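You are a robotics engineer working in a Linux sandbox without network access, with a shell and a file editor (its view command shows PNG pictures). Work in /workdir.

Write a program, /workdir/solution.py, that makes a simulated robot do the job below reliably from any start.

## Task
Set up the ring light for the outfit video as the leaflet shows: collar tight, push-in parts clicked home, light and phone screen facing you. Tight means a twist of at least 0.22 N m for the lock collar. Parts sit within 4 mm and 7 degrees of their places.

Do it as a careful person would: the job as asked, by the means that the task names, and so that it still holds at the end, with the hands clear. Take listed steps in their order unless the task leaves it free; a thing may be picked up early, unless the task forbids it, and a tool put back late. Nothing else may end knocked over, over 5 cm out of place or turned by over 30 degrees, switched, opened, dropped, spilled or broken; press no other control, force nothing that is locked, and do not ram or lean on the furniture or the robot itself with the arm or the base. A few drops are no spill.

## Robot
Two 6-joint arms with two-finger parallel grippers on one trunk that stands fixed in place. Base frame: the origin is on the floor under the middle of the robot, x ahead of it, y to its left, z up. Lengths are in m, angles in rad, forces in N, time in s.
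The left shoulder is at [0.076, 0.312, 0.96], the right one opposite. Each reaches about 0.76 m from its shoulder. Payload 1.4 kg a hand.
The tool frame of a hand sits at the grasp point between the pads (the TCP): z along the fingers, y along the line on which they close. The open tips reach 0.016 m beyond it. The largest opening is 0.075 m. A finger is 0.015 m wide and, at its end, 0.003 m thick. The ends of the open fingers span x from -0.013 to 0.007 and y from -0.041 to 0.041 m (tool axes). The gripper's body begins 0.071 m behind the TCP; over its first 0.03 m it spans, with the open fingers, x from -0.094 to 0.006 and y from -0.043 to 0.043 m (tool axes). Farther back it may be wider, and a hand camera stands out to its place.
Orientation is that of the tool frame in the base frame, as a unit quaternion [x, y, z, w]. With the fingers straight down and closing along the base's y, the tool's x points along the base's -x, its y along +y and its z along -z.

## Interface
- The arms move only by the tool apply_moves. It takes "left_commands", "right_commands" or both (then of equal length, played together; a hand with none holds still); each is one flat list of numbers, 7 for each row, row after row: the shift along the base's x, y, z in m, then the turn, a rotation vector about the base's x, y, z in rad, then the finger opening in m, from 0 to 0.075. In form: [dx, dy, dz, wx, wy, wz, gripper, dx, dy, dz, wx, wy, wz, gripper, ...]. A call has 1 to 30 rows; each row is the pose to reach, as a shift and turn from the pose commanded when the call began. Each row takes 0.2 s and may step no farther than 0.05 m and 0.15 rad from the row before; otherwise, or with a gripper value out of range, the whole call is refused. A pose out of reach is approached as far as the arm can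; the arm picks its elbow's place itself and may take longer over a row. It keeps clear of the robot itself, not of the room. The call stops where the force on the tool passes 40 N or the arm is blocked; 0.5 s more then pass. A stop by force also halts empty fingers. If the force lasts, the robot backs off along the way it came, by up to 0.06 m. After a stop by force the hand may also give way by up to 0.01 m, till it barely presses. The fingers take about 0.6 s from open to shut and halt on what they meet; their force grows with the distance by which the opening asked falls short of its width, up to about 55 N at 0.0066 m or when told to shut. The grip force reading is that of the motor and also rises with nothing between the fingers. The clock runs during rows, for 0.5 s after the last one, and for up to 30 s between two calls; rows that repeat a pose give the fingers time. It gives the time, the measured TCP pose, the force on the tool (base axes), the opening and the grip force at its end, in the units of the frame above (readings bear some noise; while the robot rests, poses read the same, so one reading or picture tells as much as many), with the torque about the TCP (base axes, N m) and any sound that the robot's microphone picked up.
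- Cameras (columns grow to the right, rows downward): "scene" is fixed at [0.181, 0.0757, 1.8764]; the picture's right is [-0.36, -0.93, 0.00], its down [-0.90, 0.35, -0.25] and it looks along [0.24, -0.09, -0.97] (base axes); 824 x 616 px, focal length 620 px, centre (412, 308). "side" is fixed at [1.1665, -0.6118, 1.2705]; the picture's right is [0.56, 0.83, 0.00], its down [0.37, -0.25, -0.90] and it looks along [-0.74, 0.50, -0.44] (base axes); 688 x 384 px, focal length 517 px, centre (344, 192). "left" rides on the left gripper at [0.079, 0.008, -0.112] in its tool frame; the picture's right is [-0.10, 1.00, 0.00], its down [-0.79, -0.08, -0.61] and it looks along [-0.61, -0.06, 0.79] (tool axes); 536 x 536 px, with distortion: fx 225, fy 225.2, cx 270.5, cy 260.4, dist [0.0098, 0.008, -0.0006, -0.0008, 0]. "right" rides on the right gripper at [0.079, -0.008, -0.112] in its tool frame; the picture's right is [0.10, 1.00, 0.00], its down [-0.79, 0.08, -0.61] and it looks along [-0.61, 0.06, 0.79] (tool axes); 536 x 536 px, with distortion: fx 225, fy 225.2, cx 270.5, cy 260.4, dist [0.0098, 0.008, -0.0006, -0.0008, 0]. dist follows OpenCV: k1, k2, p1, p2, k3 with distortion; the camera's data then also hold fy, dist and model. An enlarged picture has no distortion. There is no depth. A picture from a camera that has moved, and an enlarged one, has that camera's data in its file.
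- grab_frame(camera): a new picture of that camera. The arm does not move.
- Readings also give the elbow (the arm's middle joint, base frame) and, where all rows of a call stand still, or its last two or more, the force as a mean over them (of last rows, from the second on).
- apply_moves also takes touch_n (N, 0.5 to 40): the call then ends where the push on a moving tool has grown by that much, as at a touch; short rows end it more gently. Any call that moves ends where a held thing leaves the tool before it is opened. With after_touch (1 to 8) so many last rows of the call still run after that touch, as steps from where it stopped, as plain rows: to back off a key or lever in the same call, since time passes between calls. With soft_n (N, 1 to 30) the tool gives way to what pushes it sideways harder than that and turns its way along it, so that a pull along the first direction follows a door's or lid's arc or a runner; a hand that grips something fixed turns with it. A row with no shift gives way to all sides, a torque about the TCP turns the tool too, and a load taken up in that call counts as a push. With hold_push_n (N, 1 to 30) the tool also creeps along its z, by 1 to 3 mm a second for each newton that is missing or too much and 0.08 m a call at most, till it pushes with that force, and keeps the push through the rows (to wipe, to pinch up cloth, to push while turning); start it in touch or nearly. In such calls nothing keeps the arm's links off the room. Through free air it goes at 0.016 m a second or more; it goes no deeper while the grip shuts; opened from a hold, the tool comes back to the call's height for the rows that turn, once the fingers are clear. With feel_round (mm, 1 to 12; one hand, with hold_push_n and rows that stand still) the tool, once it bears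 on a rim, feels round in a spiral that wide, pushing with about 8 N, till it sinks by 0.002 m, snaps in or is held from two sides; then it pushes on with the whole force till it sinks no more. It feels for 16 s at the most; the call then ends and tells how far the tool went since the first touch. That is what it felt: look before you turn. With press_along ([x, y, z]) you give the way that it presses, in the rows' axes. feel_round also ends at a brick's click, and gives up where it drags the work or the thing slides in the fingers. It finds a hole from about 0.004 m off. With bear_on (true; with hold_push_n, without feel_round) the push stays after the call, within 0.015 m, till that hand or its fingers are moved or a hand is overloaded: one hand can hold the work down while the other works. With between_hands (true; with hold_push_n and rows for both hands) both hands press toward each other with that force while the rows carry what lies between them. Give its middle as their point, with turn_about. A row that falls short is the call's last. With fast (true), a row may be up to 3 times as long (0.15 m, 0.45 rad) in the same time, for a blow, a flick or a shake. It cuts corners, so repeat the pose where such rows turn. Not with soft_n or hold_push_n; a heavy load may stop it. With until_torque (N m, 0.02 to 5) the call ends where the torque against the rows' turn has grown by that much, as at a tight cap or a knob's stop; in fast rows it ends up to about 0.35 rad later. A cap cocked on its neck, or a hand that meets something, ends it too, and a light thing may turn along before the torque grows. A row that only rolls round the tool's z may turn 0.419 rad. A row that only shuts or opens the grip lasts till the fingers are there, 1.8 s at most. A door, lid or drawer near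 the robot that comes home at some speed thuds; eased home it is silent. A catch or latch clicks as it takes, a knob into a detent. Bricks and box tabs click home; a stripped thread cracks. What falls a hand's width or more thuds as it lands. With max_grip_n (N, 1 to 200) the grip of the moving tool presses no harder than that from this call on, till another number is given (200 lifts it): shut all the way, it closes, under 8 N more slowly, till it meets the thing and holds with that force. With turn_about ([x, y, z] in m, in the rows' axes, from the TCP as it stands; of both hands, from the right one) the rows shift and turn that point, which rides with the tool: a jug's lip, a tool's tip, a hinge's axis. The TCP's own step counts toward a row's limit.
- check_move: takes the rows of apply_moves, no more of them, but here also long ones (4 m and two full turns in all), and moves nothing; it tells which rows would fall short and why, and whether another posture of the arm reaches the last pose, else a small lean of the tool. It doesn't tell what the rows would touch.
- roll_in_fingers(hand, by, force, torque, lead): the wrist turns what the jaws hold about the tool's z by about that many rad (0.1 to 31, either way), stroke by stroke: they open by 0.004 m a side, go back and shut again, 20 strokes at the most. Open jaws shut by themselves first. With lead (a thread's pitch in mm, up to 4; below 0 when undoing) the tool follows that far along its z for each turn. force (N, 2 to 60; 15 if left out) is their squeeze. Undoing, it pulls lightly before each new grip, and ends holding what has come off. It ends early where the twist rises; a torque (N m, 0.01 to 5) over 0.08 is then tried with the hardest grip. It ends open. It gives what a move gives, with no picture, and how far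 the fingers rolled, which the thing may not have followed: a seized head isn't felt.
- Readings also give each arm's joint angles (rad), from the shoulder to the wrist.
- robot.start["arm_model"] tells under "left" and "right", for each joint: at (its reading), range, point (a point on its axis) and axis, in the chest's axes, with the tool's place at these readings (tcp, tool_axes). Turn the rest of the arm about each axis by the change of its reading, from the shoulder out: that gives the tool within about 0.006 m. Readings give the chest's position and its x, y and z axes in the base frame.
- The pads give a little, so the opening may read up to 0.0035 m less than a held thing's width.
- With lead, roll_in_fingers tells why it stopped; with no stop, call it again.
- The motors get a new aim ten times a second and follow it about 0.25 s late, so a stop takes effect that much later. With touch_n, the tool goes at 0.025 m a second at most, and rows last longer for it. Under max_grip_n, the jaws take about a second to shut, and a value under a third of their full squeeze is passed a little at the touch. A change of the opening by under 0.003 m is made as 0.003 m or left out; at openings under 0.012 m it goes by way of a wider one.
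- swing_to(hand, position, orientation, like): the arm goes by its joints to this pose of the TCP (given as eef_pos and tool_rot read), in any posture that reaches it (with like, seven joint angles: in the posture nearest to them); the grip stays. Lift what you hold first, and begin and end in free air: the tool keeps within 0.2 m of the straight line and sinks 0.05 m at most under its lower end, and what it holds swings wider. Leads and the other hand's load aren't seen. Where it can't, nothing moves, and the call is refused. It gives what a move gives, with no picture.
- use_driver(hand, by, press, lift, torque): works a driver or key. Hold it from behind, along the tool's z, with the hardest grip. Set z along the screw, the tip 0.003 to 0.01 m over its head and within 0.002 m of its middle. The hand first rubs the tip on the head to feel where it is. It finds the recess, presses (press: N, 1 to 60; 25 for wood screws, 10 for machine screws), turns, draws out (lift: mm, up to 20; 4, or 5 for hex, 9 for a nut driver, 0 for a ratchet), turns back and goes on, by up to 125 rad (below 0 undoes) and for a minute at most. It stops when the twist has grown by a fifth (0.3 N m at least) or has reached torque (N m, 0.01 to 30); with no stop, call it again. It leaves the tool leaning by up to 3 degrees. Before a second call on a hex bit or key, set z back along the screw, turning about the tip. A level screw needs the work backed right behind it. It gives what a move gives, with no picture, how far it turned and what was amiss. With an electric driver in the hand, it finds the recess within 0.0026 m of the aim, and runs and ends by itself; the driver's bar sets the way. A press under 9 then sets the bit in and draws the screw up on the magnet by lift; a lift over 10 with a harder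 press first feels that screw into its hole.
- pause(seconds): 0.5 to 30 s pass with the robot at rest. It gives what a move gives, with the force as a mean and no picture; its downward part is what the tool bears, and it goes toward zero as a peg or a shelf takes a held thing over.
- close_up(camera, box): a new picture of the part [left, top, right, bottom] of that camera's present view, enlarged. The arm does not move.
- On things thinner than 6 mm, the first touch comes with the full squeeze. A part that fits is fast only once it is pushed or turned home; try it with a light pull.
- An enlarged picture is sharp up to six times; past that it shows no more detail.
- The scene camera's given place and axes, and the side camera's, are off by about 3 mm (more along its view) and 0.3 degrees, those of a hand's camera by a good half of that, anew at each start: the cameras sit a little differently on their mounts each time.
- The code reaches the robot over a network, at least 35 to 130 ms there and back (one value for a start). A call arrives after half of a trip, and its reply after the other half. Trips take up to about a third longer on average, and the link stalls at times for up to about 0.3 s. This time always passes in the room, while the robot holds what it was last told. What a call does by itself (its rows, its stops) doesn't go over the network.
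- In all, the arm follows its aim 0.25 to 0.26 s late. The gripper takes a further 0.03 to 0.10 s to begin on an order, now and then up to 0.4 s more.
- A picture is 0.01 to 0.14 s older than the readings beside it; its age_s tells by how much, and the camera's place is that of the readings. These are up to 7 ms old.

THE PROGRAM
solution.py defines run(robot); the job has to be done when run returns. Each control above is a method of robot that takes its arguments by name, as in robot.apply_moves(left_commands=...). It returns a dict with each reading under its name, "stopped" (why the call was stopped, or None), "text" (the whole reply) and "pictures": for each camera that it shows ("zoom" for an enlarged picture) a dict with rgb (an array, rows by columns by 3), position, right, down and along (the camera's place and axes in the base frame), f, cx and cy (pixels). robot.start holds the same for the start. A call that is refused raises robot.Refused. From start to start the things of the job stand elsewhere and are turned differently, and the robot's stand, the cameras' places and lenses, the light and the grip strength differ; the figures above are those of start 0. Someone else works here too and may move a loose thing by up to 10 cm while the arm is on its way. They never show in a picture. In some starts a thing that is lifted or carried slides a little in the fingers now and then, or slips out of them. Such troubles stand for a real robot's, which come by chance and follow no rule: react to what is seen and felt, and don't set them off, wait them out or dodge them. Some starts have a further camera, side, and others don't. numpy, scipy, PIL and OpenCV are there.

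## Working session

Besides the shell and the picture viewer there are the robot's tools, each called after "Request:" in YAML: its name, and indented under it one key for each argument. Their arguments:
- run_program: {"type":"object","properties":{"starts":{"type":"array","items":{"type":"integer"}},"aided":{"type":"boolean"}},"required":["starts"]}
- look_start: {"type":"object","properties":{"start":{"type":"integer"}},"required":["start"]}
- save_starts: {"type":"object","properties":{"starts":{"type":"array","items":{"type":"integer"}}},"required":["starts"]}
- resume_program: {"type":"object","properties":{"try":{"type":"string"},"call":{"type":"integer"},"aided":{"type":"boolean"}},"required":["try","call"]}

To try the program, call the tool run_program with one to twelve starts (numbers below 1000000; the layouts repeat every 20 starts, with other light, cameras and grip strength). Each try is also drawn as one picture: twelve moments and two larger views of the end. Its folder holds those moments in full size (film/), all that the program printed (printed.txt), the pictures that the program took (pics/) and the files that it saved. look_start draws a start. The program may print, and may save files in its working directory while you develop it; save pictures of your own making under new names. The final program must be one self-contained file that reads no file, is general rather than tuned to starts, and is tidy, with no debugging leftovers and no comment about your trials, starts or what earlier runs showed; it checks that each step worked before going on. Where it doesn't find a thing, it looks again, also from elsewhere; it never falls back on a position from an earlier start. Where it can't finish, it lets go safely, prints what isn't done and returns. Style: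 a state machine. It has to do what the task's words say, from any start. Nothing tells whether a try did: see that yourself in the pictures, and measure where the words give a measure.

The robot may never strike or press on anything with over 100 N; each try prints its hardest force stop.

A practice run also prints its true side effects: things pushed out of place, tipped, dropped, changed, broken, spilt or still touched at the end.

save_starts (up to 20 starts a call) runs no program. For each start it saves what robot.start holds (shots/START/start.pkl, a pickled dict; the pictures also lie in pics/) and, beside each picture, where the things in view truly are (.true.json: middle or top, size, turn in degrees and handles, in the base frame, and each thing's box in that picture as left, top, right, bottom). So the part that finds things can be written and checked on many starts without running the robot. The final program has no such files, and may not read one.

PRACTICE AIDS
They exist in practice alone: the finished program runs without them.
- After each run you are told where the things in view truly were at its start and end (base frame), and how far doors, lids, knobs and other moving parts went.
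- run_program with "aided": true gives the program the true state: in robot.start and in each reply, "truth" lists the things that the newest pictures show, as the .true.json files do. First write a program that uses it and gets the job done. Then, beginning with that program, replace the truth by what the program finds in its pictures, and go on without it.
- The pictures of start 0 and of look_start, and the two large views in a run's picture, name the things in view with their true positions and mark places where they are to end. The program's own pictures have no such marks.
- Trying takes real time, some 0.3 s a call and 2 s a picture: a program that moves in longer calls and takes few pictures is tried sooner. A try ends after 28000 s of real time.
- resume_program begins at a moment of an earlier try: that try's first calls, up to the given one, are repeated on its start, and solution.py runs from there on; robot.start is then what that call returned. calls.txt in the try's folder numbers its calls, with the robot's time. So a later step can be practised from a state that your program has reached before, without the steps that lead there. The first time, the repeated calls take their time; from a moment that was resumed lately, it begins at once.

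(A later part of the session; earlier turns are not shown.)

```bash
cd /workdir; cat runs/048_start115/log.txt | cut -c1-220 | tail -220
```

```text
#665   move left 4 travel line_up at [527. 235. 963.] short [ 0.5 -0.5  1.5] 0.8deg F [-5. -2. -2.] w22.3
#666   left board ok  q0.55 s1 n375 moved [-1.6 -1.2  0. ] 0.5deg cpu0.1
#666   left ring light ok  q0.68 s0 n291 moved [-0.3  2.6 -0.7] 1.3deg cpu0.1
#667   move left 6 line line_up at [526. 233. 942.] short [2.5 0.9 3.5] 0.2deg F [-7. -3. -3.] w22.3
#667   settle [ 2.87  1.52  3.48  2.87 -2.58  0.24] [1 1 0 0 0 1] [ 2.56 -7.92  0.    0.    0.    3.27]
#668   move left 2 settle settle at [527. 234. 946.] short [-0.9  0.3 -1.2] 0.2deg F [-0.  0. -2.] w22.3
#668   settle [-0.43  0.72 -1.08  3.29  8.47  0.54] [0 0 0 0 1 1] [ 0.    0.    0.    0.   -3.27 -2.51]
#669   left board ok  q0.45 s3 n371 moved [ 1.1 -1.8 -0.2] 0.3deg cpu0.2
#669   left ring light ok  q0.67 s0 n294 moved [-0.3  0.6 -0.1] 0.3deg cpu0.2
#669 DOUBT 2.9248688681374637
#670   move right 26 travel watcher at [382. 131. 844.] short [ 0.3  0.7 -0.7] 0.4deg F [-0. -0.  2.] w75.1
#671   right board BAD q0.34 s1 n559 moved [-1.2  1.2 -1.2] 0.3deg cpu0.1
#671   right ring light ok  q0.65 s8 n461 moved [ -2.4 -13.7   1.9] 1.9deg cpu0.1
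#672   move left 5 line line_up at [532. 243. 939.] short [ 0.1  0.1 -1.6] 0.4deg F [-7. -4. -3.] w22.3
#673   left board BAD q0.38 s2 n437 moved [1.6 1.  0.6] 0.2deg cpu0.1
#673   left ring light ok  q0.70 s2 n293 moved [ 3.7 -4.3 -0. ] 0.7deg cpu0.2
#674   right board BAD q0.35 s4 n501 moved [-0.9  1.2 -1.1] 0.4deg cpu0.1
#674   right ring light ok  q0.67 s8 n488 moved [-0.6  4.1  0.8] 0.1deg cpu0.2
#675   move right 26 travel park at [ 243. -463. 1113.] short [-2.6 -1.2  1.4] 0.4deg F [ 0.  1. -3.] w75.1
#675   settle [ -6.18   0.98  -2.63   6.14  11.89 -15.45] [1 0 0 0 1 1] [ -8.62   0.     0.     0.   -19.15 -20.86]
#676   move left 2 settle settle at [534. 247. 938.] short [-3.  -1.8 -0.2] 0.6deg F [ 1.  0. -2.] w22.3
#676   settle [ -4.92  -1.9    0.5   -7.85  -1.77 -20.71] [0 0 0 1 1 1] [ 0.    0.   -0.   37.3   2.76 43.94]
#677   move left 2 settle settle at [527. 245. 938.] short [ 2.3 -0.4  0.2] 0.5deg F [-6. -3. -2.] w22.3
#677   settle [ 4.34  0.35  0.24 -4.55 -9.3   0.24] [0 0 0 0 0 1] [ 0.    0.    0.    0.    0.   20.94]
#678   move left 2 settle settle at [529. 245. 939.] short [-1.   0.3 -1.5] 0.3deg F [-4. -1. -2.] w22.3
#679   move left 9 line insert at [529. 245. 921.] short [-0.4 -0.  -1.2] 0.2deg F [-0. -0.  0.] w22.3
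#681   move left 4 push insert at [528. 246. 916.] short [ 1.5 -1.9  4. ] 1.1deg F [-4. -0.  8.] w22.3 push [-0. -0. -7.]
#683   left board ok  q0.52 s1 n438 moved [1.6 0.8 0.2] 0.2deg cpu0.1
#683   left ring light ok  q0.67 s15 n292 moved [-0.1 15.9 -1.2] 7.5deg cpu0.1
#683 HEIGHT [ -3.21  31.1   -1.38 152.44   1.6  -11.15]
#684   move left 7 line insert at [526. 245. 941.] short [0.7 0.7 5.3] 0.4deg F [-2. -1. -4.] w22.3
#684 SETBACK the ring light does not go in in ['carry_on', 'put_away', 'insert']
#684 STATE recover ring light t 1185.2 wall 221
#685   left ring light ok  q0.67 s0 n293 moved [-0.9  1.2  1.6] 0.5deg cpu0.4
#686 STATE survey ring light t 1187.0 wall 224
#687   move left 24 travel park at [ 235.  463. 1123.] short [ 0.7  0.9 -5.4] 0.5deg F [2. 1. 1.] w22.3
#688   scene base ok  q0.74 s0 n445 moved [ 0.  -0.1 -0.1] 0.1deg cpu0.2
#689   scene phone ok  q0.63 s0 n394 moved [-0.   0.  -0.1] 0.0deg cpu0.2
#689 STATE carry_on ring light t 1192.5 wall 234
#690   scene board BAD q0.25 s7 n526 moved [19.2  5.   0.5] 1.6deg cpu0.3
#690   scene board ok  q0.70 s5 n659 moved [-12.2   2.1  -0.6] 2.3deg cpu0.3
#691   scene board ok  q0.60 s2 n638 moved [-0.7  0.3  1.1] 0.1deg cpu0.1
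#692   scene board ok  q0.63 s1 n675 moved [-0.   0.8  0.2] 0.0deg cpu0.1
#692 PLAN ring light none w  cpu0.0
#692 SETBACK the ring light can be brought neither to its seat nor to its holder in ['carry_on', 'put_away']
#692 STATE recover ring light t 1192.5 wall 240
#693   left ring light ok  q0.71 s0 n293 moved [ 0.6 -0.   0.8] 0.5deg cpu0.1
#694 STATE survey ring light t 1196.2 wall 242
#695   scene base ok  q0.74 s0 n445 moved [-0.  -0.1 -0. ] 0.1deg cpu0.2
#696   scene phone ok  q0.61 s0 n350 moved [ 0.1 -0.1 -0.1] 0.1deg cpu0.2
#696 STATE carry_on ring light t 1196.2 wall 245
#696 PLAN ring light 0/2:l29>73 w 0.0223 cpu0.0
#696 STATE insert ring light t 1196.2 wall 245
#698   move left 37 travel line_up at [ 485.  -96. 1059.] short [ 1.  -2.3  9.3] 1.6deg F [-2.  3. -1.] w22.3
#699   left base BAD moved [0. 0. 0.] 0.0deg cpu0.0
#699   left ring light ok  q0.68 s1 n293 moved [ 0.2  0.3 -2.1] 0.9deg cpu0.2
#700   move right 14 travel watcher at [ 350. -154. 1048.] short [ 2.7  1.8 -0.8] 0.3deg F [1. 1. 2.] w75.1
#701   right base ok  q0.67 s1 n265 moved [ 0.7 -0.5  2.3] 0.3deg cpu0.1
#701   right ring light ok  q0.66 s27 n552 moved [  0.2 -13.4   2.1] 3.9deg cpu0.1
#702   move right 14 travel park at [ 242. -464. 1112.] short [-1.9 -0.1  3.4] 0.2deg F [-1.  2. -3.] w75.1
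#703   move left 6 line line_up at [ 485.  -94. 1059.] short [ 0.6 -0.  -1.6] 0.5deg F [-5.  2. -3.] w22.3
#703   settle [ 0.57  1.41 -1.86  7.54  0.68  3.05] [0 0 0 0 1 1] [ 0.    0.    0.    0.   -8.61 -5.51]
#704   move left 2 settle settle at [ 486.  -93. 1060.] short [-0.1 -0.8 -1.2] 0.4deg F [-4.  2. -3.] w22.3
#704   settle [-0.29  0.49 -2.63  7.57  0.68  0.96] [0 1 0 0 0 0] [0.   4.65 0.   0.   0.   0.  ]
#705   move left 2 settle settle at [ 487.  -93. 1057.] short [-0.5  0.2  0.5] 0.3deg F [-3.  2. -2.] w22.3
#705   settle [-0.57 -0.33  0.71  1.73 -3.89 -2.73] [0 0 0 0 1 0] [0.   0.   0.   0.   2.44 0.  ]
#706   left base BAD moved [0. 0. 0.] 0.0deg cpu0.0
#706   left ring light ok  q0.67 s10 n295 moved [-0.1 14.  -1.8] 5.8deg cpu0.2
#707   move right 17 travel watcher at [ 354. -146. 1079.] short [ 2.8 -0.  -4.2] 0.3deg F [1. 0. 3.] w75.1
#708   right base BAD moved [0. 0. 0.] 0.0deg cpu0.0
#708   right ring light ok  q0.67 s9 n571 moved [ 0.9 -9.6  2.6] 1.2deg cpu0.1
#709   move right 14 travel park at [ 245. -464. 1112.] short [-4.6 -0.1  3.9] 0.3deg F [0. 0. 1.] w75.1
#709 SETBACK the base is not where it was in ['insert', 'insert', 'line_up', 'check_hold']
#709 STATE recover ring light t 1225.6 wall 288
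#710   move left 7 line get_clear at [ 488.  -95. 1108.] short [-1.8 -0.5  1.6] 0.2deg F [-4.  3. -5.] w22.3
#711   left ring light ok  q0.66 s0 n294 moved [-0.1  2.1 -0.1] 0.9deg cpu0.3
#712 STATE survey ring light t 1229.3 wall 293
#713   move left 26 travel park at [ 234.  461. 1130.] short [ 2.5  3.4 -9.5] 1.4deg F [ 0.  1. -1.] w22.3
#714   scene base ok  q0.74 s0 n445 moved [-0.  -0.4 -0.2] 0.1deg cpu0.2
#715   scene phone ok  q0.61 s0 n350 moved [ 0.1 -0.  -0.1] 0.1deg cpu0.2
#715 STATE carry_on ring light t 1235.3 wall 304
#715 PLAN ring light 0/7:l30>73 w 0.0223 cpu0.0
#715 STATE insert ring light t 1235.3 wall 304
#717   move left 37 travel line_up at [ 486.  -96. 1064.] short [-0.4 -2.   9.9] 1.3deg F [-0.  0. -1.] w22.3
#718   left base BAD moved [0. 0. 0.] 0.0deg cpu0.0
#718   left ring light ok  q0.68 s12 n296 moved [ 4.4  1.8 -1. ] 4.4deg cpu0.2
#719   move right 16 travel watcher at [ 356. -150. 1083.] short [ 2.1 -0.9 -2.5] 0.4deg F [2. 2. 2.] w75.1
#720   right base BAD moved [0. 0. 0.] 0.0deg cpu0.0
#720   right ring light ok  q0.63 s9 n577 moved [ 3.4 -8.2  2.5] 1.1deg cpu0.1
#721   move right 15 travel park at [ 240. -465. 1114.] short [-0.1  0.7  2.1] 0.2deg F [-2.  2. -5.] w75.1
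#721 SETBACK the base is not where it was in ['insert', 'insert', 'line_up', 'check_hold']
#721 STATE recover ring light t 1253.4 wall 327
#722   move left 7 line get_clear at [ 489.  -97. 1114.] short [-4.1 -1.  -0.8] 0.3deg F [ 1. -1. -1.] w22.3
#723   left ring light ok  q0.71 s0 n297 moved [ 3.4  2.4 -0.7] 3.0deg cpu0.2
#724 STATE survey ring light t 1256.9 wall 332
#725   move left 27 travel park at [ 233.  461. 1130.] short [ 3.8  3.7 -9. ] 1.5deg F [ 0.  1. -2.] w22.3
#726   scene base ok  q0.74 s0 n446 moved [ 0.1 -0.1 -0.1] 0.1deg cpu0.2
#727   scene phone ok  q0.61 s0 n350 moved [ 0.1 -0.1 -0.1] 0.1deg cpu0.2
#727 STATE carry_on ring light t 1263.0 wall 343
#728   scene board BAD q0.23 s2 n576 moved [8.2 9.7 0.1] 0.1deg cpu0.3
#728   scene board ok  q0.70 s5 n658 moved [-12.    2.2  -0.4] 2.3deg cpu0.3
#729   scene board ok  q0.60 s2 n638 moved [-0.5  0.2  1. ] 0.1deg cpu0.1
#730   scene board ok  q0.62 s1 n675 moved [-0.   0.7  0.2] 0.0deg cpu0.1
#730 PLAN ring light none w  cpu0.0
#730 SETBACK the ring light can be brought neither to its seat nor to its holder in ['carry_on', 'put_away']
#730 STATE recover ring light t 1263.0 wall 349
#731   left ring light ok  q0.75 s0 n297 moved [2.  1.5 1.2] 1.4deg cpu0.1
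#732 STATE survey ring light t 1266.9 wall 352
#733   scene base ok  q0.74 s0 n445 moved [-0.  -0.  -0.1] 0.1deg cpu0.2
#734   scene phone ok  q0.61 s0 n350 moved [ 0.1 -0.1 -0.1] 0.1deg cpu0.2
#734 STATE carry_on ring light t 1266.9 wall 354
#734 PLAN ring light 0/11:l30>74 w 0.0223 cpu0.0
#734 STATE insert ring light t 1266.9 wall 354
#736   move left 38 travel line_up at [ 486.  -96. 1065.] short [-0.8 -1.9  7. ] 1.7deg F [-5.  3. -2.] w22.3
#737   left base BAD moved [0. 0. 0.] 0.0deg cpu0.0
#737   left ring light ok  q0.73 s1 n297 moved [-0.1  1.1 -2.3] 1.6deg cpu0.1
#738   move right 14 travel watcher at [ 354. -151. 1051.] short [ 1.8  0.8 -2.9] 0.2deg F [1. 1. 1.] w75.1
#739   right base ok  q0.65 s0 n230 moved [0.5 0.6 1. ] 0.1deg cpu0.1
#739   right ring light ok  q0.67 s12 n558 moved [-1.6 -8.2  1.2] 1.6deg cpu0.1
#740   move right 14 travel park at [ 242. -464. 1112.] short [-2.1 -0.1  4.2] 0.4deg F [ 1.  0. -3.] w75.1
#741   move left 7 line line_up at [ 488.  -89. 1057.] short [-3.1 -0.9  0.5] 0.5deg F [ 4. -3. -1.] w22.3
#741   settle [-3.09 -4.19  1.49 -8.16 -4.91 -8.63] [1 0 0 1 1 0] [-5.94  0.    0.   -5.1   7.9   0.  ]
#742   move left 2 settle settle at [ 485.  -92. 1056.] short [0.6 0.6 2.8] 0.3deg F [ 0.  0. -4.] w22.3
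#742   settle [-0.14  0.75  2.74  2.45 -3.37  1.35] [0 1 0 0 1 1] [ 0.   -5.03 -0.    0.   -3.89 -5.45]
#743   move left 2 settle settle at [ 484.  -90. 1057.] short [ 0.  -1.2  0.9] 0.2deg F [ 2.  0. -2.] w22.3
#743   settle [ 0.31 -1.06  1.39  0.37 -4.28 -0.77] [0 0 0 0 1 1] [ 0.   -0.    0.    0.    5.81  6.78]
#744   left base BAD moved [0. 0. 0.] 0.0deg cpu0.0
#744   left ring light ok  q0.75 s0 n298 moved [ 0.3  2.  -0.8] 1.0deg cpu0.1
#745   move right 14 travel watcher at [ 355. -154. 1046.] short [ 1.3  0.4 -4. ] 0.5deg F [ 2. -0.  2.] w75.1
#746   right base ok  q0.65 s0 n233 moved [ 0.8 -0.9  1. ] 0.2deg cpu0.1
#746   right ring light ok  q0.67 s8 n558 moved [-2.1 -6.4  2.6] 0.4deg cpu0.1
#747   move right 14 travel park at [ 240. -463. 1113.] short [ 0.5 -1.6  3. ] 0.7deg F [-1.  1. -4.] w75.1
#747 DOUBT 1.8318865609559016
#748   move right 19 travel watcher at [ 371. -191.  944.] short [-0.1  0.1 -2.4] 0.6deg F [4. 0. 2.] w75.1
#749   right base ok  q0.48 s0 n78 moved [ 0.4 -1.3 -0.5] 0.2deg cpu0.1
#749   right ring light ok  q0.61 s3 n415 moved [ 0.  -0.9  1.7] 0.4deg cpu0.2
#750   move left 4 line line_up at [ 483.  -90. 1060.] short [ 1.1  1.2 -7.9] 0.7deg F [ 4. -2. -1.] w22.3
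#751   left base BAD moved [0. 0. 0.] 0.0deg cpu0.0
#751   left ring light ok  q0.74 s1 n297 moved [ 0.1  1.3 -0.6] 0.1deg cpu0.1
#752   right base ok  q0.44 s0 n78 moved [-0.1  0.  -0.3] 0.0deg cpu0.1
#752   right ring light ok  q0.60 s5 n416 moved [ 0.5 -2.2 -0.2] 0.3deg cpu0.2
#753   move right 16 travel park at [ 244. -464. 1113.] short [-3.8  1.   3.9] 0.7deg F [-0.  2. -3.] w75.1
#753   settle [-0.9   3.74 -7.58  4.65  9.8   0.44] [1 1 0 0 1 0] [11.21 15.41  0.    0.   19.07  0.  ]
#754   move left 2 settle settle at [ 485.  -87. 1053.] short [-0.  -1.4  0.3] 0.3deg F [-2.  1. -0.] w22.3
#754   settle [-1.09 -1.36  0.49  4.83 -3.66  2.03] [0 0 0 0 1 1] [ 0.    0.    0.    0.   10.87  6.11]
#755   move left 2 settle settle at [ 484.  -87. 1053.] short [-0.4 -0.  -0.1] 0.5deg F [ 2. -0. -0.] w22.3
#755   settle [-1.82 -0.2  -0.41 10.08  7.04 11.63] [0 0 0 0 0 1] [ 0.    0.    0.    0.    0.   -8.24]
#756   move left 2 settle settle at [ 484.  -87. 1052.] short [0.2 0.  1.3] 0.2deg F [-3.  2. -1.] w22.3
#757   move left 9 line insert at [ 485.  -86. 1031.] short [-0.2  0.3  0.2] 0.6deg F [ 0.  0. -1.] w22.3
#759   move left 4 push insert at [ 482.  -83. 1020.] short [ 2.3 -3.1 11.5] 2.6deg F [0. 1. 7.] w22.3 push [-0. -0. -7.]
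#761   left base BAD moved [0. 0. 0.] 0.0deg cpu0.0
#761   left ring light ok  q0.74 s0 n294 moved [-0.   0.9 -0.3] 0.5deg cpu0.1
#762   move right 13 travel watcher at [ 348. -149. 1013.] short [ 4.1 -0.  -4.5] 0.5deg F [3. 1. 3.] w75.1
#763   right base ok  q0.69 s0 n273 moved [-0.2 -1.2  0.4] 0.2deg cpu0.1
#763   right ring light ok  q0.67 s2 n567 moved [-0.7 -2.4  1.8] 0.2deg cpu0.1
#764   move right 14 travel park at [ 242. -464. 1115.] short [-2.4 -0.1  2.1] 0.4deg F [-2.  2. -4.] w75.1
#764 HEIGHT [ -8.92   4.97  -6.55   4.77  37.95 -10.66]
#765   move left 8 line insert at [ 482.  -82. 1051.] short [ 1.3 -0.3  9.4] 1.7deg F [-4.  1. -4.] w22.3
#766   move left 4 travel line_up at [ 485.  -87. 1080.] short [-0.9 -0.3 -0.8] 0.5deg F [-2.  2. -4.] w22.3
#767   left base BAD moved [0. 0. 0.] 0.0deg cpu0.0
#767   left ring light ok  q0.75 s0 n295 moved [ 0.1  1.2 -0.6] 0.6deg cpu0.1
#768   move right 14 travel watcher at [ 358. -152. 1066.] short [ 1.2 -0.1 -1.5] 0.2deg F [1. 1. 2.] w75.1
#769   right base ok  q0.64 s0 n183 moved [ 0.7 -1.1  0.3] 0.2deg cpu0.1
#769   right ring light ok  q0.66 s2 n558 moved [-1.8 -3.3 -0.2] 0.5deg cpu0.1
#770   move right 14 travel park at [ 241. -464. 1114.] short [-1.2 -0.1  2.8] 0.1deg F [-2.  2. -4.] w75.1
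#771   move left 6 line line_up at [ 484.  -87. 1061.] short [-0.4 -0.8 -1.5] 0.3deg F [ 0.  0. -0.] w22.3
#771   settle [-1.73 -1.13 -1.32  2.17  3.67 -5.55] [0 0 0 0 1 0] [0.   0.   0.   0.   7.03 0.  ]
#772   move left 2 settle settle at [ 483.  -87. 1062.] short [ 0.   0.5 -0.2] 0.3deg F [-4.  1. -2.] w22.3
#772   settle [-0.24  0.37 -1.99  6.45  3.42  4.42] [0 0 0 0 1 1] [ 0.   -0.    0.    0.   -6.34 -7.08]
#773   left base BAD moved [0. 0. 0.] 0.0deg cpu0.0
#773   left ring light ok  q0.75 s0 n296 moved [ 0.1  1.1 -0.5] 0.4deg cpu0.0
#774   move right 16 travel watcher at [ 354. -153. 1048.] short [ 1.4 -1.1 -1.9] 0.2deg F [ 2. -0.  2.] w75.1
#775   right base ok  q0.67 s0 n245 moved [ 0.1 -0.6  0.4] 0.1deg cpu0.1
#775   right ring light ok  q0.67 s4 n559 moved [-2.4 -3.9  2.6] 0.4deg cpu0.1
#776   move right 16 travel park at [ 241. -465. 1116.] short [-0.6  1.3  0.2] 1.0deg F [ 1.  1. -2.] w75.1
#776 DOUBT 1.6246166884091637
#777   move right 15 travel watcher at [ 373. -189.  942.] short [-1.3 -1.3  0.1] 0.8deg F [3. 0. 2.] w75.1
#778   right base ok  q0.46 s1 n75 moved [ 0.6 -1.7 -0.4] 0.2deg cpu0.1
#778   right ring light ok  q0.62 s2 n400 moved [-0.5 -0.1  1.4] 0.3deg cpu0.2
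#779   move left 5 line line_up at [ 484.  -88. 1052.] short [0.  0.3 1.7] 0.4deg F [2. 0. 0.] w22.3
#780   left base BAD moved [0. 0. 0.] 0.0deg cpu0.0
#780   left ring light ok  q0.76 s0 n296 moved [ 0.   0.7 -0.4] 0.1deg cpu0.1
#781   right base ok  q0.44 s0 n67 moved [-0.2  0.1 -0.2] 0.0deg cpu0.1
#781   right ring light ok  q0.62 s4 n422 moved [ 1.3 -1.6  0.4] 0.2deg cpu0.1
#782   move right 20 travel park at [ 238. -464. 1116.] short [1.8 0.5 0.6] 0.9deg F [ 1.  1. -1.] w75.1
#782   settle [-0.34  0.61  2.81 -2.74 -1.89 -6.66] [0 0 0 0 0 0] [0. 0. 0. 0. 0. 0.]
#783   move left 9 line insert at [ 484.  -87. 1035.] short [ 0.3 -0.2 -2.8] 0.2deg F [ 0. -0.  0.] w22.3
#785   move left 4 push insert at [ 484.  -85. 1023.] short [ 0.4 -2.  10.1] 2.4deg F [-3.  2.  7.] w22.3 push [-0. -0. -7.]
#787   left base BAD moved [0. 0. 0.] 0.0deg cpu0.0
#787   left ring light ok  q0.74 s0 n295 moved [ 0.   0.6 -0.2] 0.2deg cpu0.1
#788   move right 13 travel watcher at [ 354. -153. 1008.] short [0.5 0.6 0.6] 0.6deg F [ 2. -0.  2.] w75.1
#789   right base ok  q0.70 s1 n261 moved [ 0.2 -1.1  0.8] 0.2deg cpu0.1
#789   right ring light ok  q0.69 s1 n560 moved [-0.7 -1.8  0.5] 0.3deg cpu0.0
#790   move right 14 travel park at [ 241. -463. 1116.] short [-0.6 -0.3  0.7] 0.3deg F [-0.  1. -3.] w75.1
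#790 HEIGHT [-3.86  3.42 -6.98 13.11 20.73 11.9 ]
#792   move left 5 push insert at [ 483.  -83. 1021.] short [ 0.4 -2.7 12.2] 3.0deg F [2. 0. 8.] w22.3 push [ -0.  -0. -11.]
#796   move left 8 line let_go at [ 481.  -31. 1036.] short [-1.4  1.1  1.1] 0.4deg F [ 3. -2. -1.] w40.3
#796 STATE inspect ring light t 1377.8 wall 514
#797   left base BAD moved [0. 0. 0.] 0.0deg cpu0.0
#797   left ring light BAD q0.18 s1 n291 moved [-2.3 -0.7 -0.2] 0.7deg cpu0.1
#799   move left 31 travel park at [ 233.  463. 1132.] short [ 5.9  3.6 -5.2] 0.4deg F [-1. -0. -0.] w40.3
#800   move right 17 travel visit at [ 435. -146. 1078.] short [ 1.1 -1.5 -1. ] 0.3deg F [-3. -1. -3.] w75.1
#801   right base BAD q0.39 s0 n71 moved [ 1.  -1.1  0.3] 0.1deg cpu0.1
#801   right ring light BAD q0.11 s1 n524 moved [2.1 2.9 3.3] 1.0deg cpu0.2
#801 SEATED ring light False False [ -6.8   42.15 106.86] tilt 2.4
#801 SETBACK the ring light is not in its seat in ['inspect']
#801 STATE recover ring light t 1389.8 wall 526
#803 STATE survey ring light t 1393.3 wall 529
#804   move right 17 travel park at [ 242. -465. 1118.] short [-0.3  0.9 -1.3] 0.5deg F [ 3. -1.  4.] w75.1
#805   scene base ok  q0.65 s0 n442 moved [ 0.  -1.2 -0.1] 0.4deg cpu0.3
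#806   scene phone ok  q0.61 s0 n350 moved [ 0.  -0.  -0.1] 0.1deg cpu0.2
#808   scene ring light BAD q0.05 s1 n382 moved [-1.1 -1.7 -0.1] 1.7deg cpu0.3
#808     spot ring light [484. -33. 738.] 0.31
#809       guises 0.50/0.13/-0.22/92 0.52/0.13/-0.22/90 0.52/0.12/-0.22/91 0.54/0.12/-0.12/91 0.49/0.08/-0.27/89 0.51/0.11/-0.12/89 0.52/0.12/-0.23/91
#809       guises 0.55/0.35/0.01/51 0.56/0.56/0.27/131 0.56/0.58/0.30/131 0.55/0.63/0.36/89 0.51/0.12/-0.33/92 0.51/0.10/-0.32/91 0.52/0.45/0.14/89
#809   scene ring light ok  q0.64 s0 n471 moved [-0.2  0.3 -1.8] 0.4deg cpu0.4
#810 STATE fetch ring light t 1397.4 wall 547
#810 PLAN ring light none w  cpu0.4
#810 PLAN ring light none w  cpu0.0
#810 SETBACK no grip reaches the ring light in ['fetch', 'plan_leg', 'leg']
```

View /workdir/runs/048_start115/film.png

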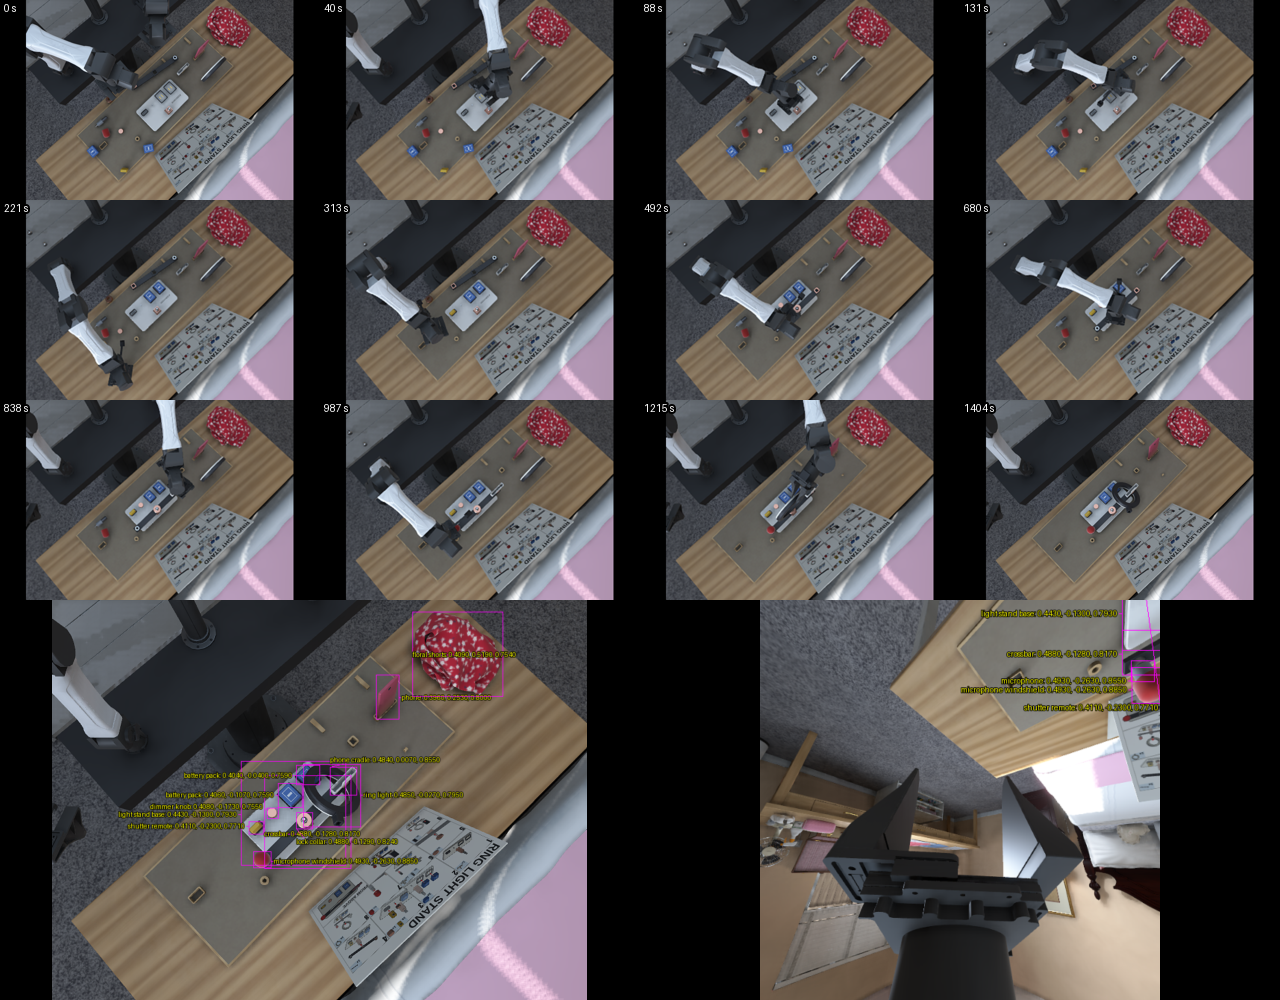

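```bash
cd /workdir; cat src/k_job.py
```

```text
# ---------------------------------------------------------------------------------------------------------------------
# The job, as a state machine: each state does its piece of work and returns the next state

QUARTERS = np.arange(8) * PI / 4
MOST_SETBACKS = 8
MOST_STATES = 180
MOST_SLIDES = 14
MOST_PRESSES = 3
MOST_ASKEW = .14
PARTS = {'base': BASE, 'ring light': RING, 'phone': PHONE, 'cradle': CRADLE, 'crossbar': CROSSBAR, 'battery': BATTERY,
         'second battery': BATTERY, 'remote': REMOTE, 'collar': COLLAR, 'knob': KNOB, 'windshield': WINDSHIELD,
         'microphone': MICROPHONE}


class Assembly:
    def __init__(self, robot):
        self.world = world = World(robot)
        self.hands = Hands(world)
        self.parts = parts = {name: world.add(name, kind) for name, kind in PARTS.items()}
        self.base = base = parts['base']
        self.seats = {
            parts['battery']: Seat(base, (*BAYS[0][:2], 17), .008),
            parts['second battery']: Seat(base, (*BAYS[1][:2], 17), .008),
            parts['remote']: Seat(base, (*DOCK[:2], 16), .0146, False),
            parts['knob']: Seat(base, (*PIN[:2], 16), .011),
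            parts['crossbar']: Seat(base, (*POST[:2], 74.5), .0545, False),
            parts['collar']: Seat(base, (*POST[:2], 96), .033, False),
            parts['cradle']: Seat(parts['crossbar'], (-SOCKET, 0, 12), .014),
            parts['microphone']: Seat(parts['crossbar'], (SOCKET, 0, 12), .014),
            parts['windshield']: Seat(parts['microphone'], (0, 0, 46), .032),
            parts['ring light']: Seat(base, (*POST[:2], 111.5), .0175),
            parts['phone']: Seat(parts['cradle'], (0, 0, 17.6), .0228, False, .007, True)}
        self.done, self.doubts = set(), []
        self.stowed = self.calibrated = self.base_placed = self.clicked = False
        self.leg, self.setbacks, self.presses, self.slides = None, 0, 0, 0

    @property
    def part(self):
        """The next part in the leaflet's order."""
        return next((part for part in self.seats if part not in self.done), None)

    @property
    def seat(self):
        return self.seats[self.part]

    def run(self):
        state, trouble = self.survey, 'it takes too many steps'
        for _ in range(MOST_STATES):
            log(STATE_HOOK(self, state))
            try:
                state = state()
            except Exception as setback:
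                log(traceback.format_exc() if not isinstance(setback, Setback) else f'SETBACK {setback} in {[f.name for f in traceback.extract_tb(setback.__traceback__)][1:]}')
                state, trouble = self.recover, setback
                self.setbacks += 1
                print(f'Setback: {trouble}.')
            if state is None or self.setbacks > MOST_SETBACKS:
                break
        if state:
            self.give_up(trouble)

    def survey(self):
        """With the arms out of the way, find all that isn't where it was last seen."""
        world = self.world
        if not self.stowed:
            self.stowed = True
            world.stow()
        for arm in world.arms:
            world.park(arm)
        if not world.board.known:
            find_room(world)
        for part in self.parts.values():
            if part.known and not part.parent and world.misses(part, 3):
                part.known = False
        if not self.base.known:
            self.base_placed = False
        seek(world, world.scene, self.parts.values())
        if self.base.known and not self.calibrated:
            self.hands.calibrate(self.base)
            self.calibrated = True
        return self.choose if all(part.known for part in self.parts.values()) else self.search

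    def search(self):
        """Look for what is missing with the hands' cameras, from one spot over the table after another."""
        world = self.world
        for spot in SEARCH_SPOTS:
            point = apply(world.board.pose(), np.array(spot))
            arm = world.visit(point, .3, lambda ways, _: 4 * ways[:, 2])
            if arm and not seek(world, arm.camera, self.parts.values()):
                return self.survey
        raise Setback('no camera finds the ' + ', '.join(name for name, part in self.parts.items() if not part.known))

    def choose(self):
        world = self.world
        if any(arm.held for arm in world.arms):
            return self.carry_on
        if something_moved(world, [part for part in self.parts.values() if not part.parent]):
            return self.survey
        if not self.base_placed:
            return self.place_base
        if not self.part:
            return self.review
        return self.inspect if self.part.parent else self.fetch

    def place_base(self):
        """One step toward having the base face front within easy reach: clear its way, or slide it."""
        world, base = self.world, self.base
        course, in_the_way = slide_plan(world, base)
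        off, askew = norm(course[0, :2] - course[-1, :2]), abs(course[0, 2])
        if off < .02 and askew < .06 and not in_the_way or self.done and off < .05 and askew < MOST_ASKEW:
            self.base_placed = True
            return self.choose
        to_clear = [part for part in self.parts.values() if teeters(world, part)] + in_the_way
        if not to_clear:
            self.slides += 3 if caught(course[0]) else 1
            if self.slides > MOST_SLIDES:
                return self.give_up('the base will not come to its place')
            slide(self.hands, base, course)
            return self.survey
        self.set_aside(to_clear[0], swept_points(world, course))
        return self.choose

    def plan_leg(self, thing, goals, *terms):
        """The next leg of a thing's way to one of the goals, or None if a neighbour that hindered it was moved instead."""
        world, plans = self.world, []
        tries = [{}] + [{'makeshift': True}] * (thing.kind.loose and thing.kind is not CROSSBAR)
        tries += [{**tries[-1], 'without': other} for other in self.parts.values()
                  if other.kind.loose and other not in (thing, self.base) and not other.parent and other.moves < 2 and thing.near(other)]
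        for options in tries:
            planner = Planner(world, thing, goals, *terms, **options)
            price = planner.solve(lambda: free_places(world, thing, thing.kind.rests, QUARTERS, 3))
            plans.append((price + (RELAY_COST + 3) * ('without' in options), planner, options.get('without')))
            if not planner.awkward():
                break
        _, planner, neighbour = min(plans, key=lambda plan: plan[0])
        if neighbour:
            return self.set_aside(neighbour, apply(thing.pose() @ planner.leg().grip, hand_hulls(OPEN).cloud))
        return planner.leg()

    def set_aside(self, thing, keep_out):
        world = self.world
        thing.moves += 1
        examine(world, thing)
        places, costs = free_places(world, thing, [thing.kind.lying(thing.pose())], np.arange(24) * PI / 12, 2, keep_out)
        leg = self.plan_leg(thing, places, LIFT, costs)
        if leg:
            self.hands.relay(thing, leg, places[leg.goal] if leg.stopover is None else leg.stopover)

    def seating(self):
        """The goals and terms for planning the present part's way into its seat."""
        return self.seat.pose() @ self.part.kind.symmetries, self.seat.depth + .03, 0., True

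    def fetch(self):
        """Take the part up: for its seat, or to set it down where a better grip can be had."""
        part = self.part
        if part.kind.loose:
            examine(self.world, part)
        leg = self.plan_leg(part, *self.seating())
        if leg and leg.stopover is None:
            self.hands.take(part, leg)
            self.leg = leg
            return self.insert
        if leg:
            self.hands.relay(part, leg, leg.stopover)
        return self.choose

    def carry_on(self):
        """A part is still in hand after a setback: try its seat again or, now and then, put it away to be taken anew."""
        arm = next(arm for arm in self.world.arms if arm.held)
        if arm.held is self.part and self.base_placed and self.setbacks % (2 if arm.held.kind.loose else 3):
            planner = Planner(self.world, arm.held, *self.seating())
            if np.isfinite(planner.solve()):
                self.leg = planner.leg()
                return self.insert
        self.hands.put_away(arm)
        return self.choose

    def insert(self):
        part, seat, arm = self.part, self.seat, self.leg.arm
        self.clicked, self.presses = self.hands.insert(arm, seat, part.kind.symmetries[self.leg.goal]), 0
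        self.hands.let_go(arm, seat)
        return self.inspect

    def inspect(self):
        """See whether the part sits in its seat, and whether it is home."""
        world, part, seat = self.world, self.part, self.seat
        arm = self.leg.arm
        seen = not arm.parked() and part in world.look(arm.camera, seat.host, part)
        if not (seen and (self.clicked or seat.holds(part))):
            seen = self.hands.second_look(part, seat)
        height = self.hands.height_over(part, seat)
        log('SEATED', part.name, seen, self.clicked, (inv(seat.host.pose()) @ part.pose())[:3, 3] * 1e3, 'tilt %.1f' % np.degrees(seat.offsets(part)[2]))
        if not seen or not (self.clicked or seat.holds(part)):
            part.hang_on(None)
            part.known, part.lingers, part.examined = seen, True, False
            raise Setback(f'the {part.name} is not in its seat')
        if part.kind is COLLAR:
            return self.screw
        if not self.clicked and (seat.clicks or height > seat.slack) or seat.backrest and seat.lean(part) < -.05:
            if self.presses < MOST_PRESSES:
                return self.press
            self.doubts.append(f'the {part.name} ' + ('did not click' if seat.clicks else 'does not sit well'))
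        return self.tick_off

    def press(self):
        self.clicked, self.leg = self.hands.press(self.part, self.seat)
        self.presses += 1
        log('PRESSED', self.clicked)
        return self.inspect

    def screw(self):
        screw_down(self.world, self.part)
        return self.tick_off

    def tick_off(self):
        self.done.add(self.part)
        self.setbacks, self.world.snags = 0, []
        return self.choose

    def recover(self):
        """Get both hands clear of the work, keeping hold of what they still have, and look again."""
        for arm in self.world.arms:
            if not arm.parked():
                self.world.snags.append(arm.pose())
            if self.part and arm.held is self.part and self.seat.holds(self.part):
                self.clicked = self.world.clicked
                self.hands.let_go(arm, self.seat)
            self.hands.get_clear(arm)
        return self.survey

    def review(self):
        """With the hands clear, make sure that nothing has come off and that the stand faces front."""
        world = self.world
        for arm in world.arms:
            world.park(arm)
        chart = Chart(world, world.scene)
        for part, seat in self.seats.items():
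            if world.misses(part, 1) and not self.hands.second_look(part, seat):
                if not find(world, world.scene, part, chart.spots(part)) or part.parent:
                    self.doubts.append(f'the {part.name} is not to be seen')
                    part.known = True
                else:
                    self.done.discard(part)
                    raise Setback(f'the {part.name} has come off')
        for arm in world.arms:
            world.park(arm)
        if abs(board_place(world, self.base.pose())[2]) > MOST_ASKEW:
            self.base_placed = False
            return self.choose
        print('The stand is set up' + (', but ' + ' and '.join(self.doubts) if self.doubts else '') + '.')

    def give_up(self, trouble):
        """Put down what is held, draw the hands back and tell what is left."""
        hands = self.hands
        for arm in self.world.arms:
            for step in (hands.get_clear, hands.put_away, hands.put_down, self.world.park):
                    if arm.held or step not in (hands.put_away, hands.put_down):
                        step(arm)
        print(f'Stopped, as {trouble}. Not done:', ', '.join(part.name for part in self.seats if part not in self.done))


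def run(robot):
    Assembly(robot).run()
```

```bash
cd /workdir; cat src/h_work.py
```

```text
# ---------------------------------------------------------------------------------------------------------------------
# Handling one part

PUSHES = (14., 20., 26., 32.)
FIRST_PUSH = 7.
LONGEST_LEAD = .105
BACK_LEAN = .06
HOLDER_DEPTH = .014
MOST_DOUBT = .00085
SETTLED_FIT = .65


@dataclass
class Seat:
    """Where a part goes on its host and how far it goes in. Without a click, it is home within the slack of that."""
    host: Thing
    place: tuple
    depth: float
    clicks: bool = True
    slack: float = .0025
    backrest: bool = False

    def pose(self):
        return self.host.pose() @ shift(np.array(self.place) * MM)

    def offsets(self, part):
        """How far the part lies beside and above its place, and by what angle it is off."""
        T = inv(self.pose()) @ part.pose()
        angle = np.arccos(min(T[2, 2], 1)) if part.kind.round else min(norm(untwist(T @ spin)[3:]) for spin in part.kind.symmetries)
        return norm(T[:2, 3]), T[2, 3], angle

    def holds(self, part):
        aside, height, tilt = self.offsets(part)
        return aside < (.007 if height < .003 else .004) and height < self.depth - .0005 and tilt < .2

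    def takes(self, part):
        """Whether a part in the fingers seems to have found the seat; the deeper it is, the less its side view counts."""
        aside, height, tilt = self.offsets(part)
        leeway = .0016 if height > self.depth - .004 else .005 if height > .003 or self.backrest else .01
        return aside < leeway and tilt < .2

    def keeps(self, height):
        """Whether a part may be let go at this height over its place."""
        return height < (max(self.depth / 2, .0065) if self.clicks else self.slack)

    def lean(self, part):
        """How far the part leans toward the back."""
        return self.pose()[:3, 1] @ part.pose()[:3, 2]


class Hands:
    def __init__(self, world):
        self.world = world

    def calibrate(self, thing):
        """Learn both arms' errors by looking at a thing from several sides."""
        world = self.world
        for arm in world.arms:
            postures = []

            def unlike_before(ways, q):
                return sum(3 * np.exp(-((q - earlier)[:, 3:] ** 2).sum(1)) for earlier in postures) + .5 * ways[:, 2]

            for distance in (.32, .26, .22):
                q = world.vantage(arm, thing.middle(), distance, unlike_before)
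                if q is not None:
                    world.travel(arm, q)
                    world.look(arm.camera, thing)
                    postures.append(q)
            world.park(arm)

    def grip(self, thing, leg):
        """Go to the thing by sight and grip it."""
        world, arm = self.world, leg.arm
        planned = thing.pose()

        def grip():
            thing.spin_toward(planned[:3, 0])
            return thing.pose() @ leg.grip

        world.park(world.other(arm))
        world.travel(arm, arm.solve(backed(grip(), STAND_OFF)), jaw_room(leg.width))
        for distance, drift in ((STAND_OFF, 3), (.022, .7)):
            if distance < STAND_OFF:
                arm.line(backed(grip(), distance), .016)
            thing.loosen([drift, drift, .5], np.array([1, 1, 2]) * min(1, .03 / thing.shape.radius))
            if not world.look(arm.camera, thing):
                thing.examined = False
                raise Setback(f'the {thing.name} is not where it was')
        arm.line(grip(), .008)
        arm.settle(grip())
        arm.work_fingers(0., max_grip_n=thing.kind.squeeze)
        if not -thing.kind.squash - .006 - .04 * abs(leg.skew) < arm.width - leg.width < .005:
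            arm.work_fingers(jaw_room(max(leg.width, arm.width)))
            raise Setback(f'the fingers missed the {thing.name}')
        thing.hang_on(arm)
        if leg.skew:
            swing = np.r_[ORIGIN, UP * leg.skew / 2]
            thing.put(twist(swing, arm.pose()[:3, 3]) @ thing.pose(), 2, 1, arm)
            thing.allow(swing, arm.pose()[:3, 3])
        arm.held, arm.weight, arm.held_width = thing, thing.kind.mass * GRAVITY, arm.width
        thing.loosen([1.5, 2, 1], [2, 3, 3], arm.pose(), arm.pose()[:3, 3])
        if thing.kind.thin and leg.width < .01:
            thing.tie(arm, arm.pose() @ inv(leg.grip), [np.inf, .5, np.inf], [.4, np.inf, .4], arm.pose(), arm.pose()[:3, 3])

    def take(self, thing, leg):
        """Grip the thing and lift it, till it is seen to be clear of what it stood in."""
        self.grip(thing, leg)
        arm, top = leg.arm, thing.middle()[2] + LIFT
        for _ in range(3):
            arm.line(raised(arm.pose(), min(top - thing.middle()[2], LIFT)), .01)
            self.check_hold(arm)
            if thing.middle()[2] > top - .012:
                break

    def check_hold(self, arm, host=None, focus=None):
        """See how the held thing lies in the fingers now, and where it is against its host."""
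        world, thing = self.world, arm.held
        thing.loosen([1, .2, 1], [.3, 2, .3], arm.pose(), arm.pose()[:3, 3])
        seen = world.look(arm.camera, *filter(None, (host, thing)), focus=focus) if arm.holds_on() else []
        if thing not in seen and not self.find_in_hand(arm):
            raise Setback(f'the {thing.name} is not in the fingers')
        if host and host not in seen and not (world.look(arm.camera, host, host.parent or host) or host in self.side_look(arm, host, thing)):
            raise Setback(f'the {host.name} is not where it was')

    def find_in_hand(self, arm):
        """Look for the held thing as if it had slid or swung a good way in the fingers, with the other hand too if need be."""
        thing = arm.held
        thing.loosen([5, 1, 5], [3, 12, 3], arm.pose(), arm.pose()[:3, 3])
        looks = [lambda: self.world.look(arm.camera, thing), lambda: self.side_look(arm, thing)]
        return arm.holds_on() and any(look() for look in looks[::-1 if thing.kind.thin else 1])

    def side_look(self, arm, *things):
        """Look at things by this hand with the other hand's camera. Returns those that were seen."""
        watcher = self.watcher(arm, arm.held.middle())
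        seen = self.world.look(watcher.camera, *things) if watcher else []
        self.world.park(self.world.other(arm))
        return seen

    def second_look(self, thing, seat):
        """Look at a part from somewhere else, and also whether it has settled in its seat. Returns whether it was seen."""
        world = self.world
        thing.jolt(1.5)
        arm = world.visit(thing.middle(), .16 + thing.shape.radius / 2, lambda ways, _: 3 * (ways[:, 2] + .6) ** 2)
        view = arm and world.picture(arm.camera, np.r_[world.corners(seat.host), world.corners(thing)], .015)
        if not view:
            return False
        world.sight(view, seat.host)
        home = min(seat.pose() @ thing.kind.symmetries, key=lambda T: abs(T - thing.pose()).sum())
        expected = world.fit(view, thing)
        settled = fit_shape(view, thing.shape, home, thing.shape.spread(3, home), world.screens(arm.camera, thing))
        if settled and settled.merit > max(SETTLED_FIT, expected.merit + .08 if expected else 0):
            thing.put(settled.T, 2, 2, seat.host)
        return bool(world.sight(view, thing))

    def get_clear(self, arm):
        """After a setback: note what the hand has lost, and lift it or draw it back from the work."""
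        world, thing = self.world, arm.held
        if thing and (thing.kind is BASE or not arm.holds_on()):
            thing.hang_on(None)
            arm.held, thing.known = None, thing.kind is BASE
        if not arm.held and arm.opening < arm.width + .008:
            arm.work_fingers(jaw_room(max(arm.width, .02)))
        if world.arm_gap(arm, arm.q, world.obstacles(arm), enough=.03) < .02:
            with contextlib.suppress(Setback):
                arm.line(raised(arm.pose(), .05) if arm.held else backed(arm.pose(), STAND_OFF), .01)
        if arm.held:
            self.find_in_hand(arm)

    def tool_for(self, arm, T):
        """The tool pose that brings the held thing to T."""
        return T @ inv(arm.held.local)

    def let_go(self, arm, seat=None):
        """Open the fingers and draw the hand back. What is loose before a backrest is nudged onto that, or it might topple."""
        thing, width = arm.held, arm.width
        thing.hang_on(seat and seat.host)
        arm.held = None
        arm.slacken()
        if seat and seat.backrest and width < .02:
            T = seat.pose()
            way = (BACK_LEAN - seat.lean(thing)) * (arm.pose()[2, 3] - T[2, 3])
            arm.work_fingers(width + .006)
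            with contextlib.suppress(Setback):
                arm.line(shift(T[:3, 1] * (way + .003)) @ arm.pose(), .003, free=False)
            arm.slacken()
            thing.put(T, 1.5, 1.5, seat.host)
        arm.work_fingers(jaw_room(width + thing.kind.squash))
        thing.loosen(1, 2 * min(1., .03 / thing.shape.radius))
        arm.line(backed(arm.pose(), STAND_OFF), .01)

    def set_down(self, arm, T):
        """Put the held thing down at T."""
        world, thing = self.world, arm.held
        world.travel(arm, arm.solve(self.tool_for(arm, raised(T, LIFT))), pace=.024)
        thing.loosen([1, .2, 1], [.3, 2, .3], arm.pose(), arm.pose()[:3, 3])
        if not world.look(arm.camera, thing):
            self.find_in_hand(arm)
        arm.line(self.tool_for(arm, raised(T, .008)), .008)
        arm.line(self.tool_for(arm, raised(T, -.004)), .003, free=False)
        self.let_go(arm)
        thing.loosen(2, 3)
        if not world.look(arm.camera, thing):
            raise Setback(f'the {thing.name} did not stay where it was put')

    def put_down(self, arm):
        """Put the held thing down wherever its present grip allows."""
        thing = arm.held
        places, costs = free_places(self.world, thing, thing.kind.rests, np.arange(12) * PI / 6, 2)
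        self.set_down(arm, places[Planner(self.world, thing, places, LIFT, costs).leg().goal])

    def put_away(self, arm):
        """Put the held thing back in its holder, or down if it has none."""
        world, thing = self.world, arm.held
        if thing.kind not in HOLDERS:
            return self.put_down(arm)
        if not find_board(world, Chart(world, world.scene)):
            raise Setback('the board is not where it was')
        holder = Seat(world.board, HOLDERS[thing.kind], HOLDER_DEPTH, False, .005)
        if not np.isfinite(Planner(world, thing, [holder.pose()], holder.depth + .03).solve()):
            raise Setback(f'the {thing.name} can be brought neither to its seat nor to its holder')
        self.insert(arm, holder, np.eye(4))
        self.let_go(arm)

    def relay(self, thing, leg, T):
        """Move a thing to T; from a skewed grip, in which it may have swung round, to wherever it can then be put."""
        self.take(thing, leg)
        if leg.skew:
            self.put_down(leg.arm)
        else:
            self.set_down(leg.arm, T)

    def line_up(self, arm, seat, spin, careful):
        """Bring the held part just over its seat by sight, with the other hand's camera too if one view leaves doubt."""
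        world, thing = self.world, arm.held

        def tool(height):
            ahead = seat.backrest * np.interp(height, (.004, .03), (0, .025))
            return self.tool_for(arm, seat.pose() @ shift([0, -ahead, seat.depth + height]) @ spin)

        def focus():
            return np.r_[world.corners(thing), apply(seat.pose() @ spin, thing.shape.hulls.corners)]

        def settle(height, across):
            arm.settle(tool(height), across, .002, .015, thing.local[:3, 3])

        world.travel(arm, arm.solve(tool(.03)), pace=.024)
        seat.host.loosen([.5, .5, .1], [.1, .1, .2])
        self.check_hold(arm, seat.host)
        if world.gap([(hand_hulls(arm.width), tool(-seat.depth))], world.obstacles(arm, [thing])) < GRAZE - .002:
            raise Setback(f'the hand has no room to seat the {thing.name}')
        arm.line(tool(.01), .006)
        settle(.01, .0015)
        self.check_hold(arm, seat.host, focus=focus())
        doubt = world.doubt(thing, seat.host, thing.pose()[:3, 3])
        log('DOUBT', doubt * 1e3)
        watcher = (careful or thing.kind.thin or doubt > MOST_DOUBT) and self.watcher(arm, raised(seat.pose(), seat.depth)[:3, 3])
        if watcher:
            if thing.kind.thin:
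                thing.loosen([3, 0, 3], [0, 4, 0], arm.pose(), arm.pose()[:3, 3])
            world.look(watcher.camera, seat.host, thing, focus=focus())
        arm.line(tool(.004), .005)
        world.look(arm.camera, seat.host, thing, focus=focus())
        if watcher:
            world.look(watcher.camera, seat.host, thing, focus=focus())
            world.park(watcher)
        settle(.004, .0006)

    def watcher(self, arm, point):
        """Bring the other hand's camera to where it sees the point from the side. Returns that arm, if it got there."""
        world, other = self.world, self.world.other(arm)
        own = unit(point - arm.camera.pose()[:3, 3])
        for distance in (.17, .33):
            q = world.vantage(other, point, distance, lambda ways, _: 5 * (ways @ own) ** 2 + 2 * ways[:, 2] ** 2)
            if q is not None:
                with contextlib.suppress(NoWay):
                    world.travel(other, q)
                    return other
        return None

    def height_over(self, thing, seat):
        return (inv(seat.pose()) @ thing.pose())[2, 3]

    def push(self, arm, point, way, forces, may_creep=False):
        """Press straight down through a point, harder and harder until a click is heard, then ease off.

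        The force comes from a command that leads the hand. Where it may lead no farther, the robot can creep on by itself.
        """
        world, start = self.world, arm.pose()
        q, force = arm.solve(raised(start, -way)), 0.
        per_newton = arm.give(q, wrench(-UP, point)) - arm.give(q, NO_WRENCH)
        lead = difference(arm.tool(q + per_newton), arm.tool(q))
        most = LONGEST_LEAD / max(norm(lead[:3]), .3 * norm(lead[3:]))
        arm.slacken()
        for wanted in forces:
            led, creeps = min(wanted, most), may_creep and wanted > most
            steps = [*np.linspace(force, led, 2 + int((led - force) / 3))[1:]] + [led] * (8 if creeps else 1)
            options = {'hold_push_n': min(wanted, 30.), 'press_along': [0, 0, -1]} if creeps else {}
            arm.drag = np.sign(per_newton)
            stopped = arm.follow([q] * len(steps), pushes=[wrench(-UP * f, point) for f in steps], free=False, **options)
            force, most = (0., .6 * led) if stopped else (led, most)
            moved = arm.pose()[:3, 3] - start[:3, 3]
            if world.clicked or norm(moved[:2]) > .012 or -moved[2] > way + .016 or wanted >= most and not may_creep:
                break
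        arm.slacken(arm.solve(raised(start, max(moved[2] + .002, -way))))
        return world.clicked

    def insert(self, arm, seat, spin):
        """Lower the held part into its seat and push it home. Returns whether it clicked."""
        world, thing = self.world, arm.held
        for attempt in range(4):
            self.line_up(arm, seat, spin, attempt > 0)
            world.clicked = False
            arm.line(raised(arm.pose(), -self.height_over(thing, seat)), .003, free=False)
            if world.clicked or self.push(arm, thing.pose()[:3, 3], self.height_over(thing, seat), [FIRST_PUSH]):
                return True
            self.check_hold(arm, seat.host)
            height = self.height_over(thing, seat)
            log('HEIGHT', difference(thing.pose(), seat.pose() @ spin) * 1e3)
            if seat.takes(thing):
                if seat.clicks and self.push(arm, thing.pose()[:3, 3], height, PUSHES):
                    return True
                if height > seat.slack - .0005:
                    if not seat.clicks and self.push(arm, thing.pose()[:3, 3], height, PUSHES[:1]):
                        return True
                    self.check_hold(arm, seat.host)
                    height = self.height_over(thing, seat)
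                    log('HEIGHT', difference(thing.pose(), seat.pose() @ spin) * 1e3)
                if seat.keeps(height) and seat.takes(thing):
                    return False
            arm.line(raised(arm.pose(), seat.depth - height + .012), .006)
        raise Setback(f'the {thing.name} does not go in')

    def press(self, thing, seat):
        """Take a part that sits in its seat anew, as nearly from above as can be, and push it home. Returns whether it clicked."""
        leg = Planner(self.world, thing, [thing.pose()], seating=True, tilt_cost=12.).leg()
        self.grip(thing, leg)
        way = max(self.height_over(thing, seat), 0)
        clicked = self.push(leg.arm, thing.pose()[:3, 3], way, (FIRST_PUSH, *PUSHES)[:None if seat.clicks else 2], True)
        self.let_go(leg.arm, seat)
        return clicked, leg
```

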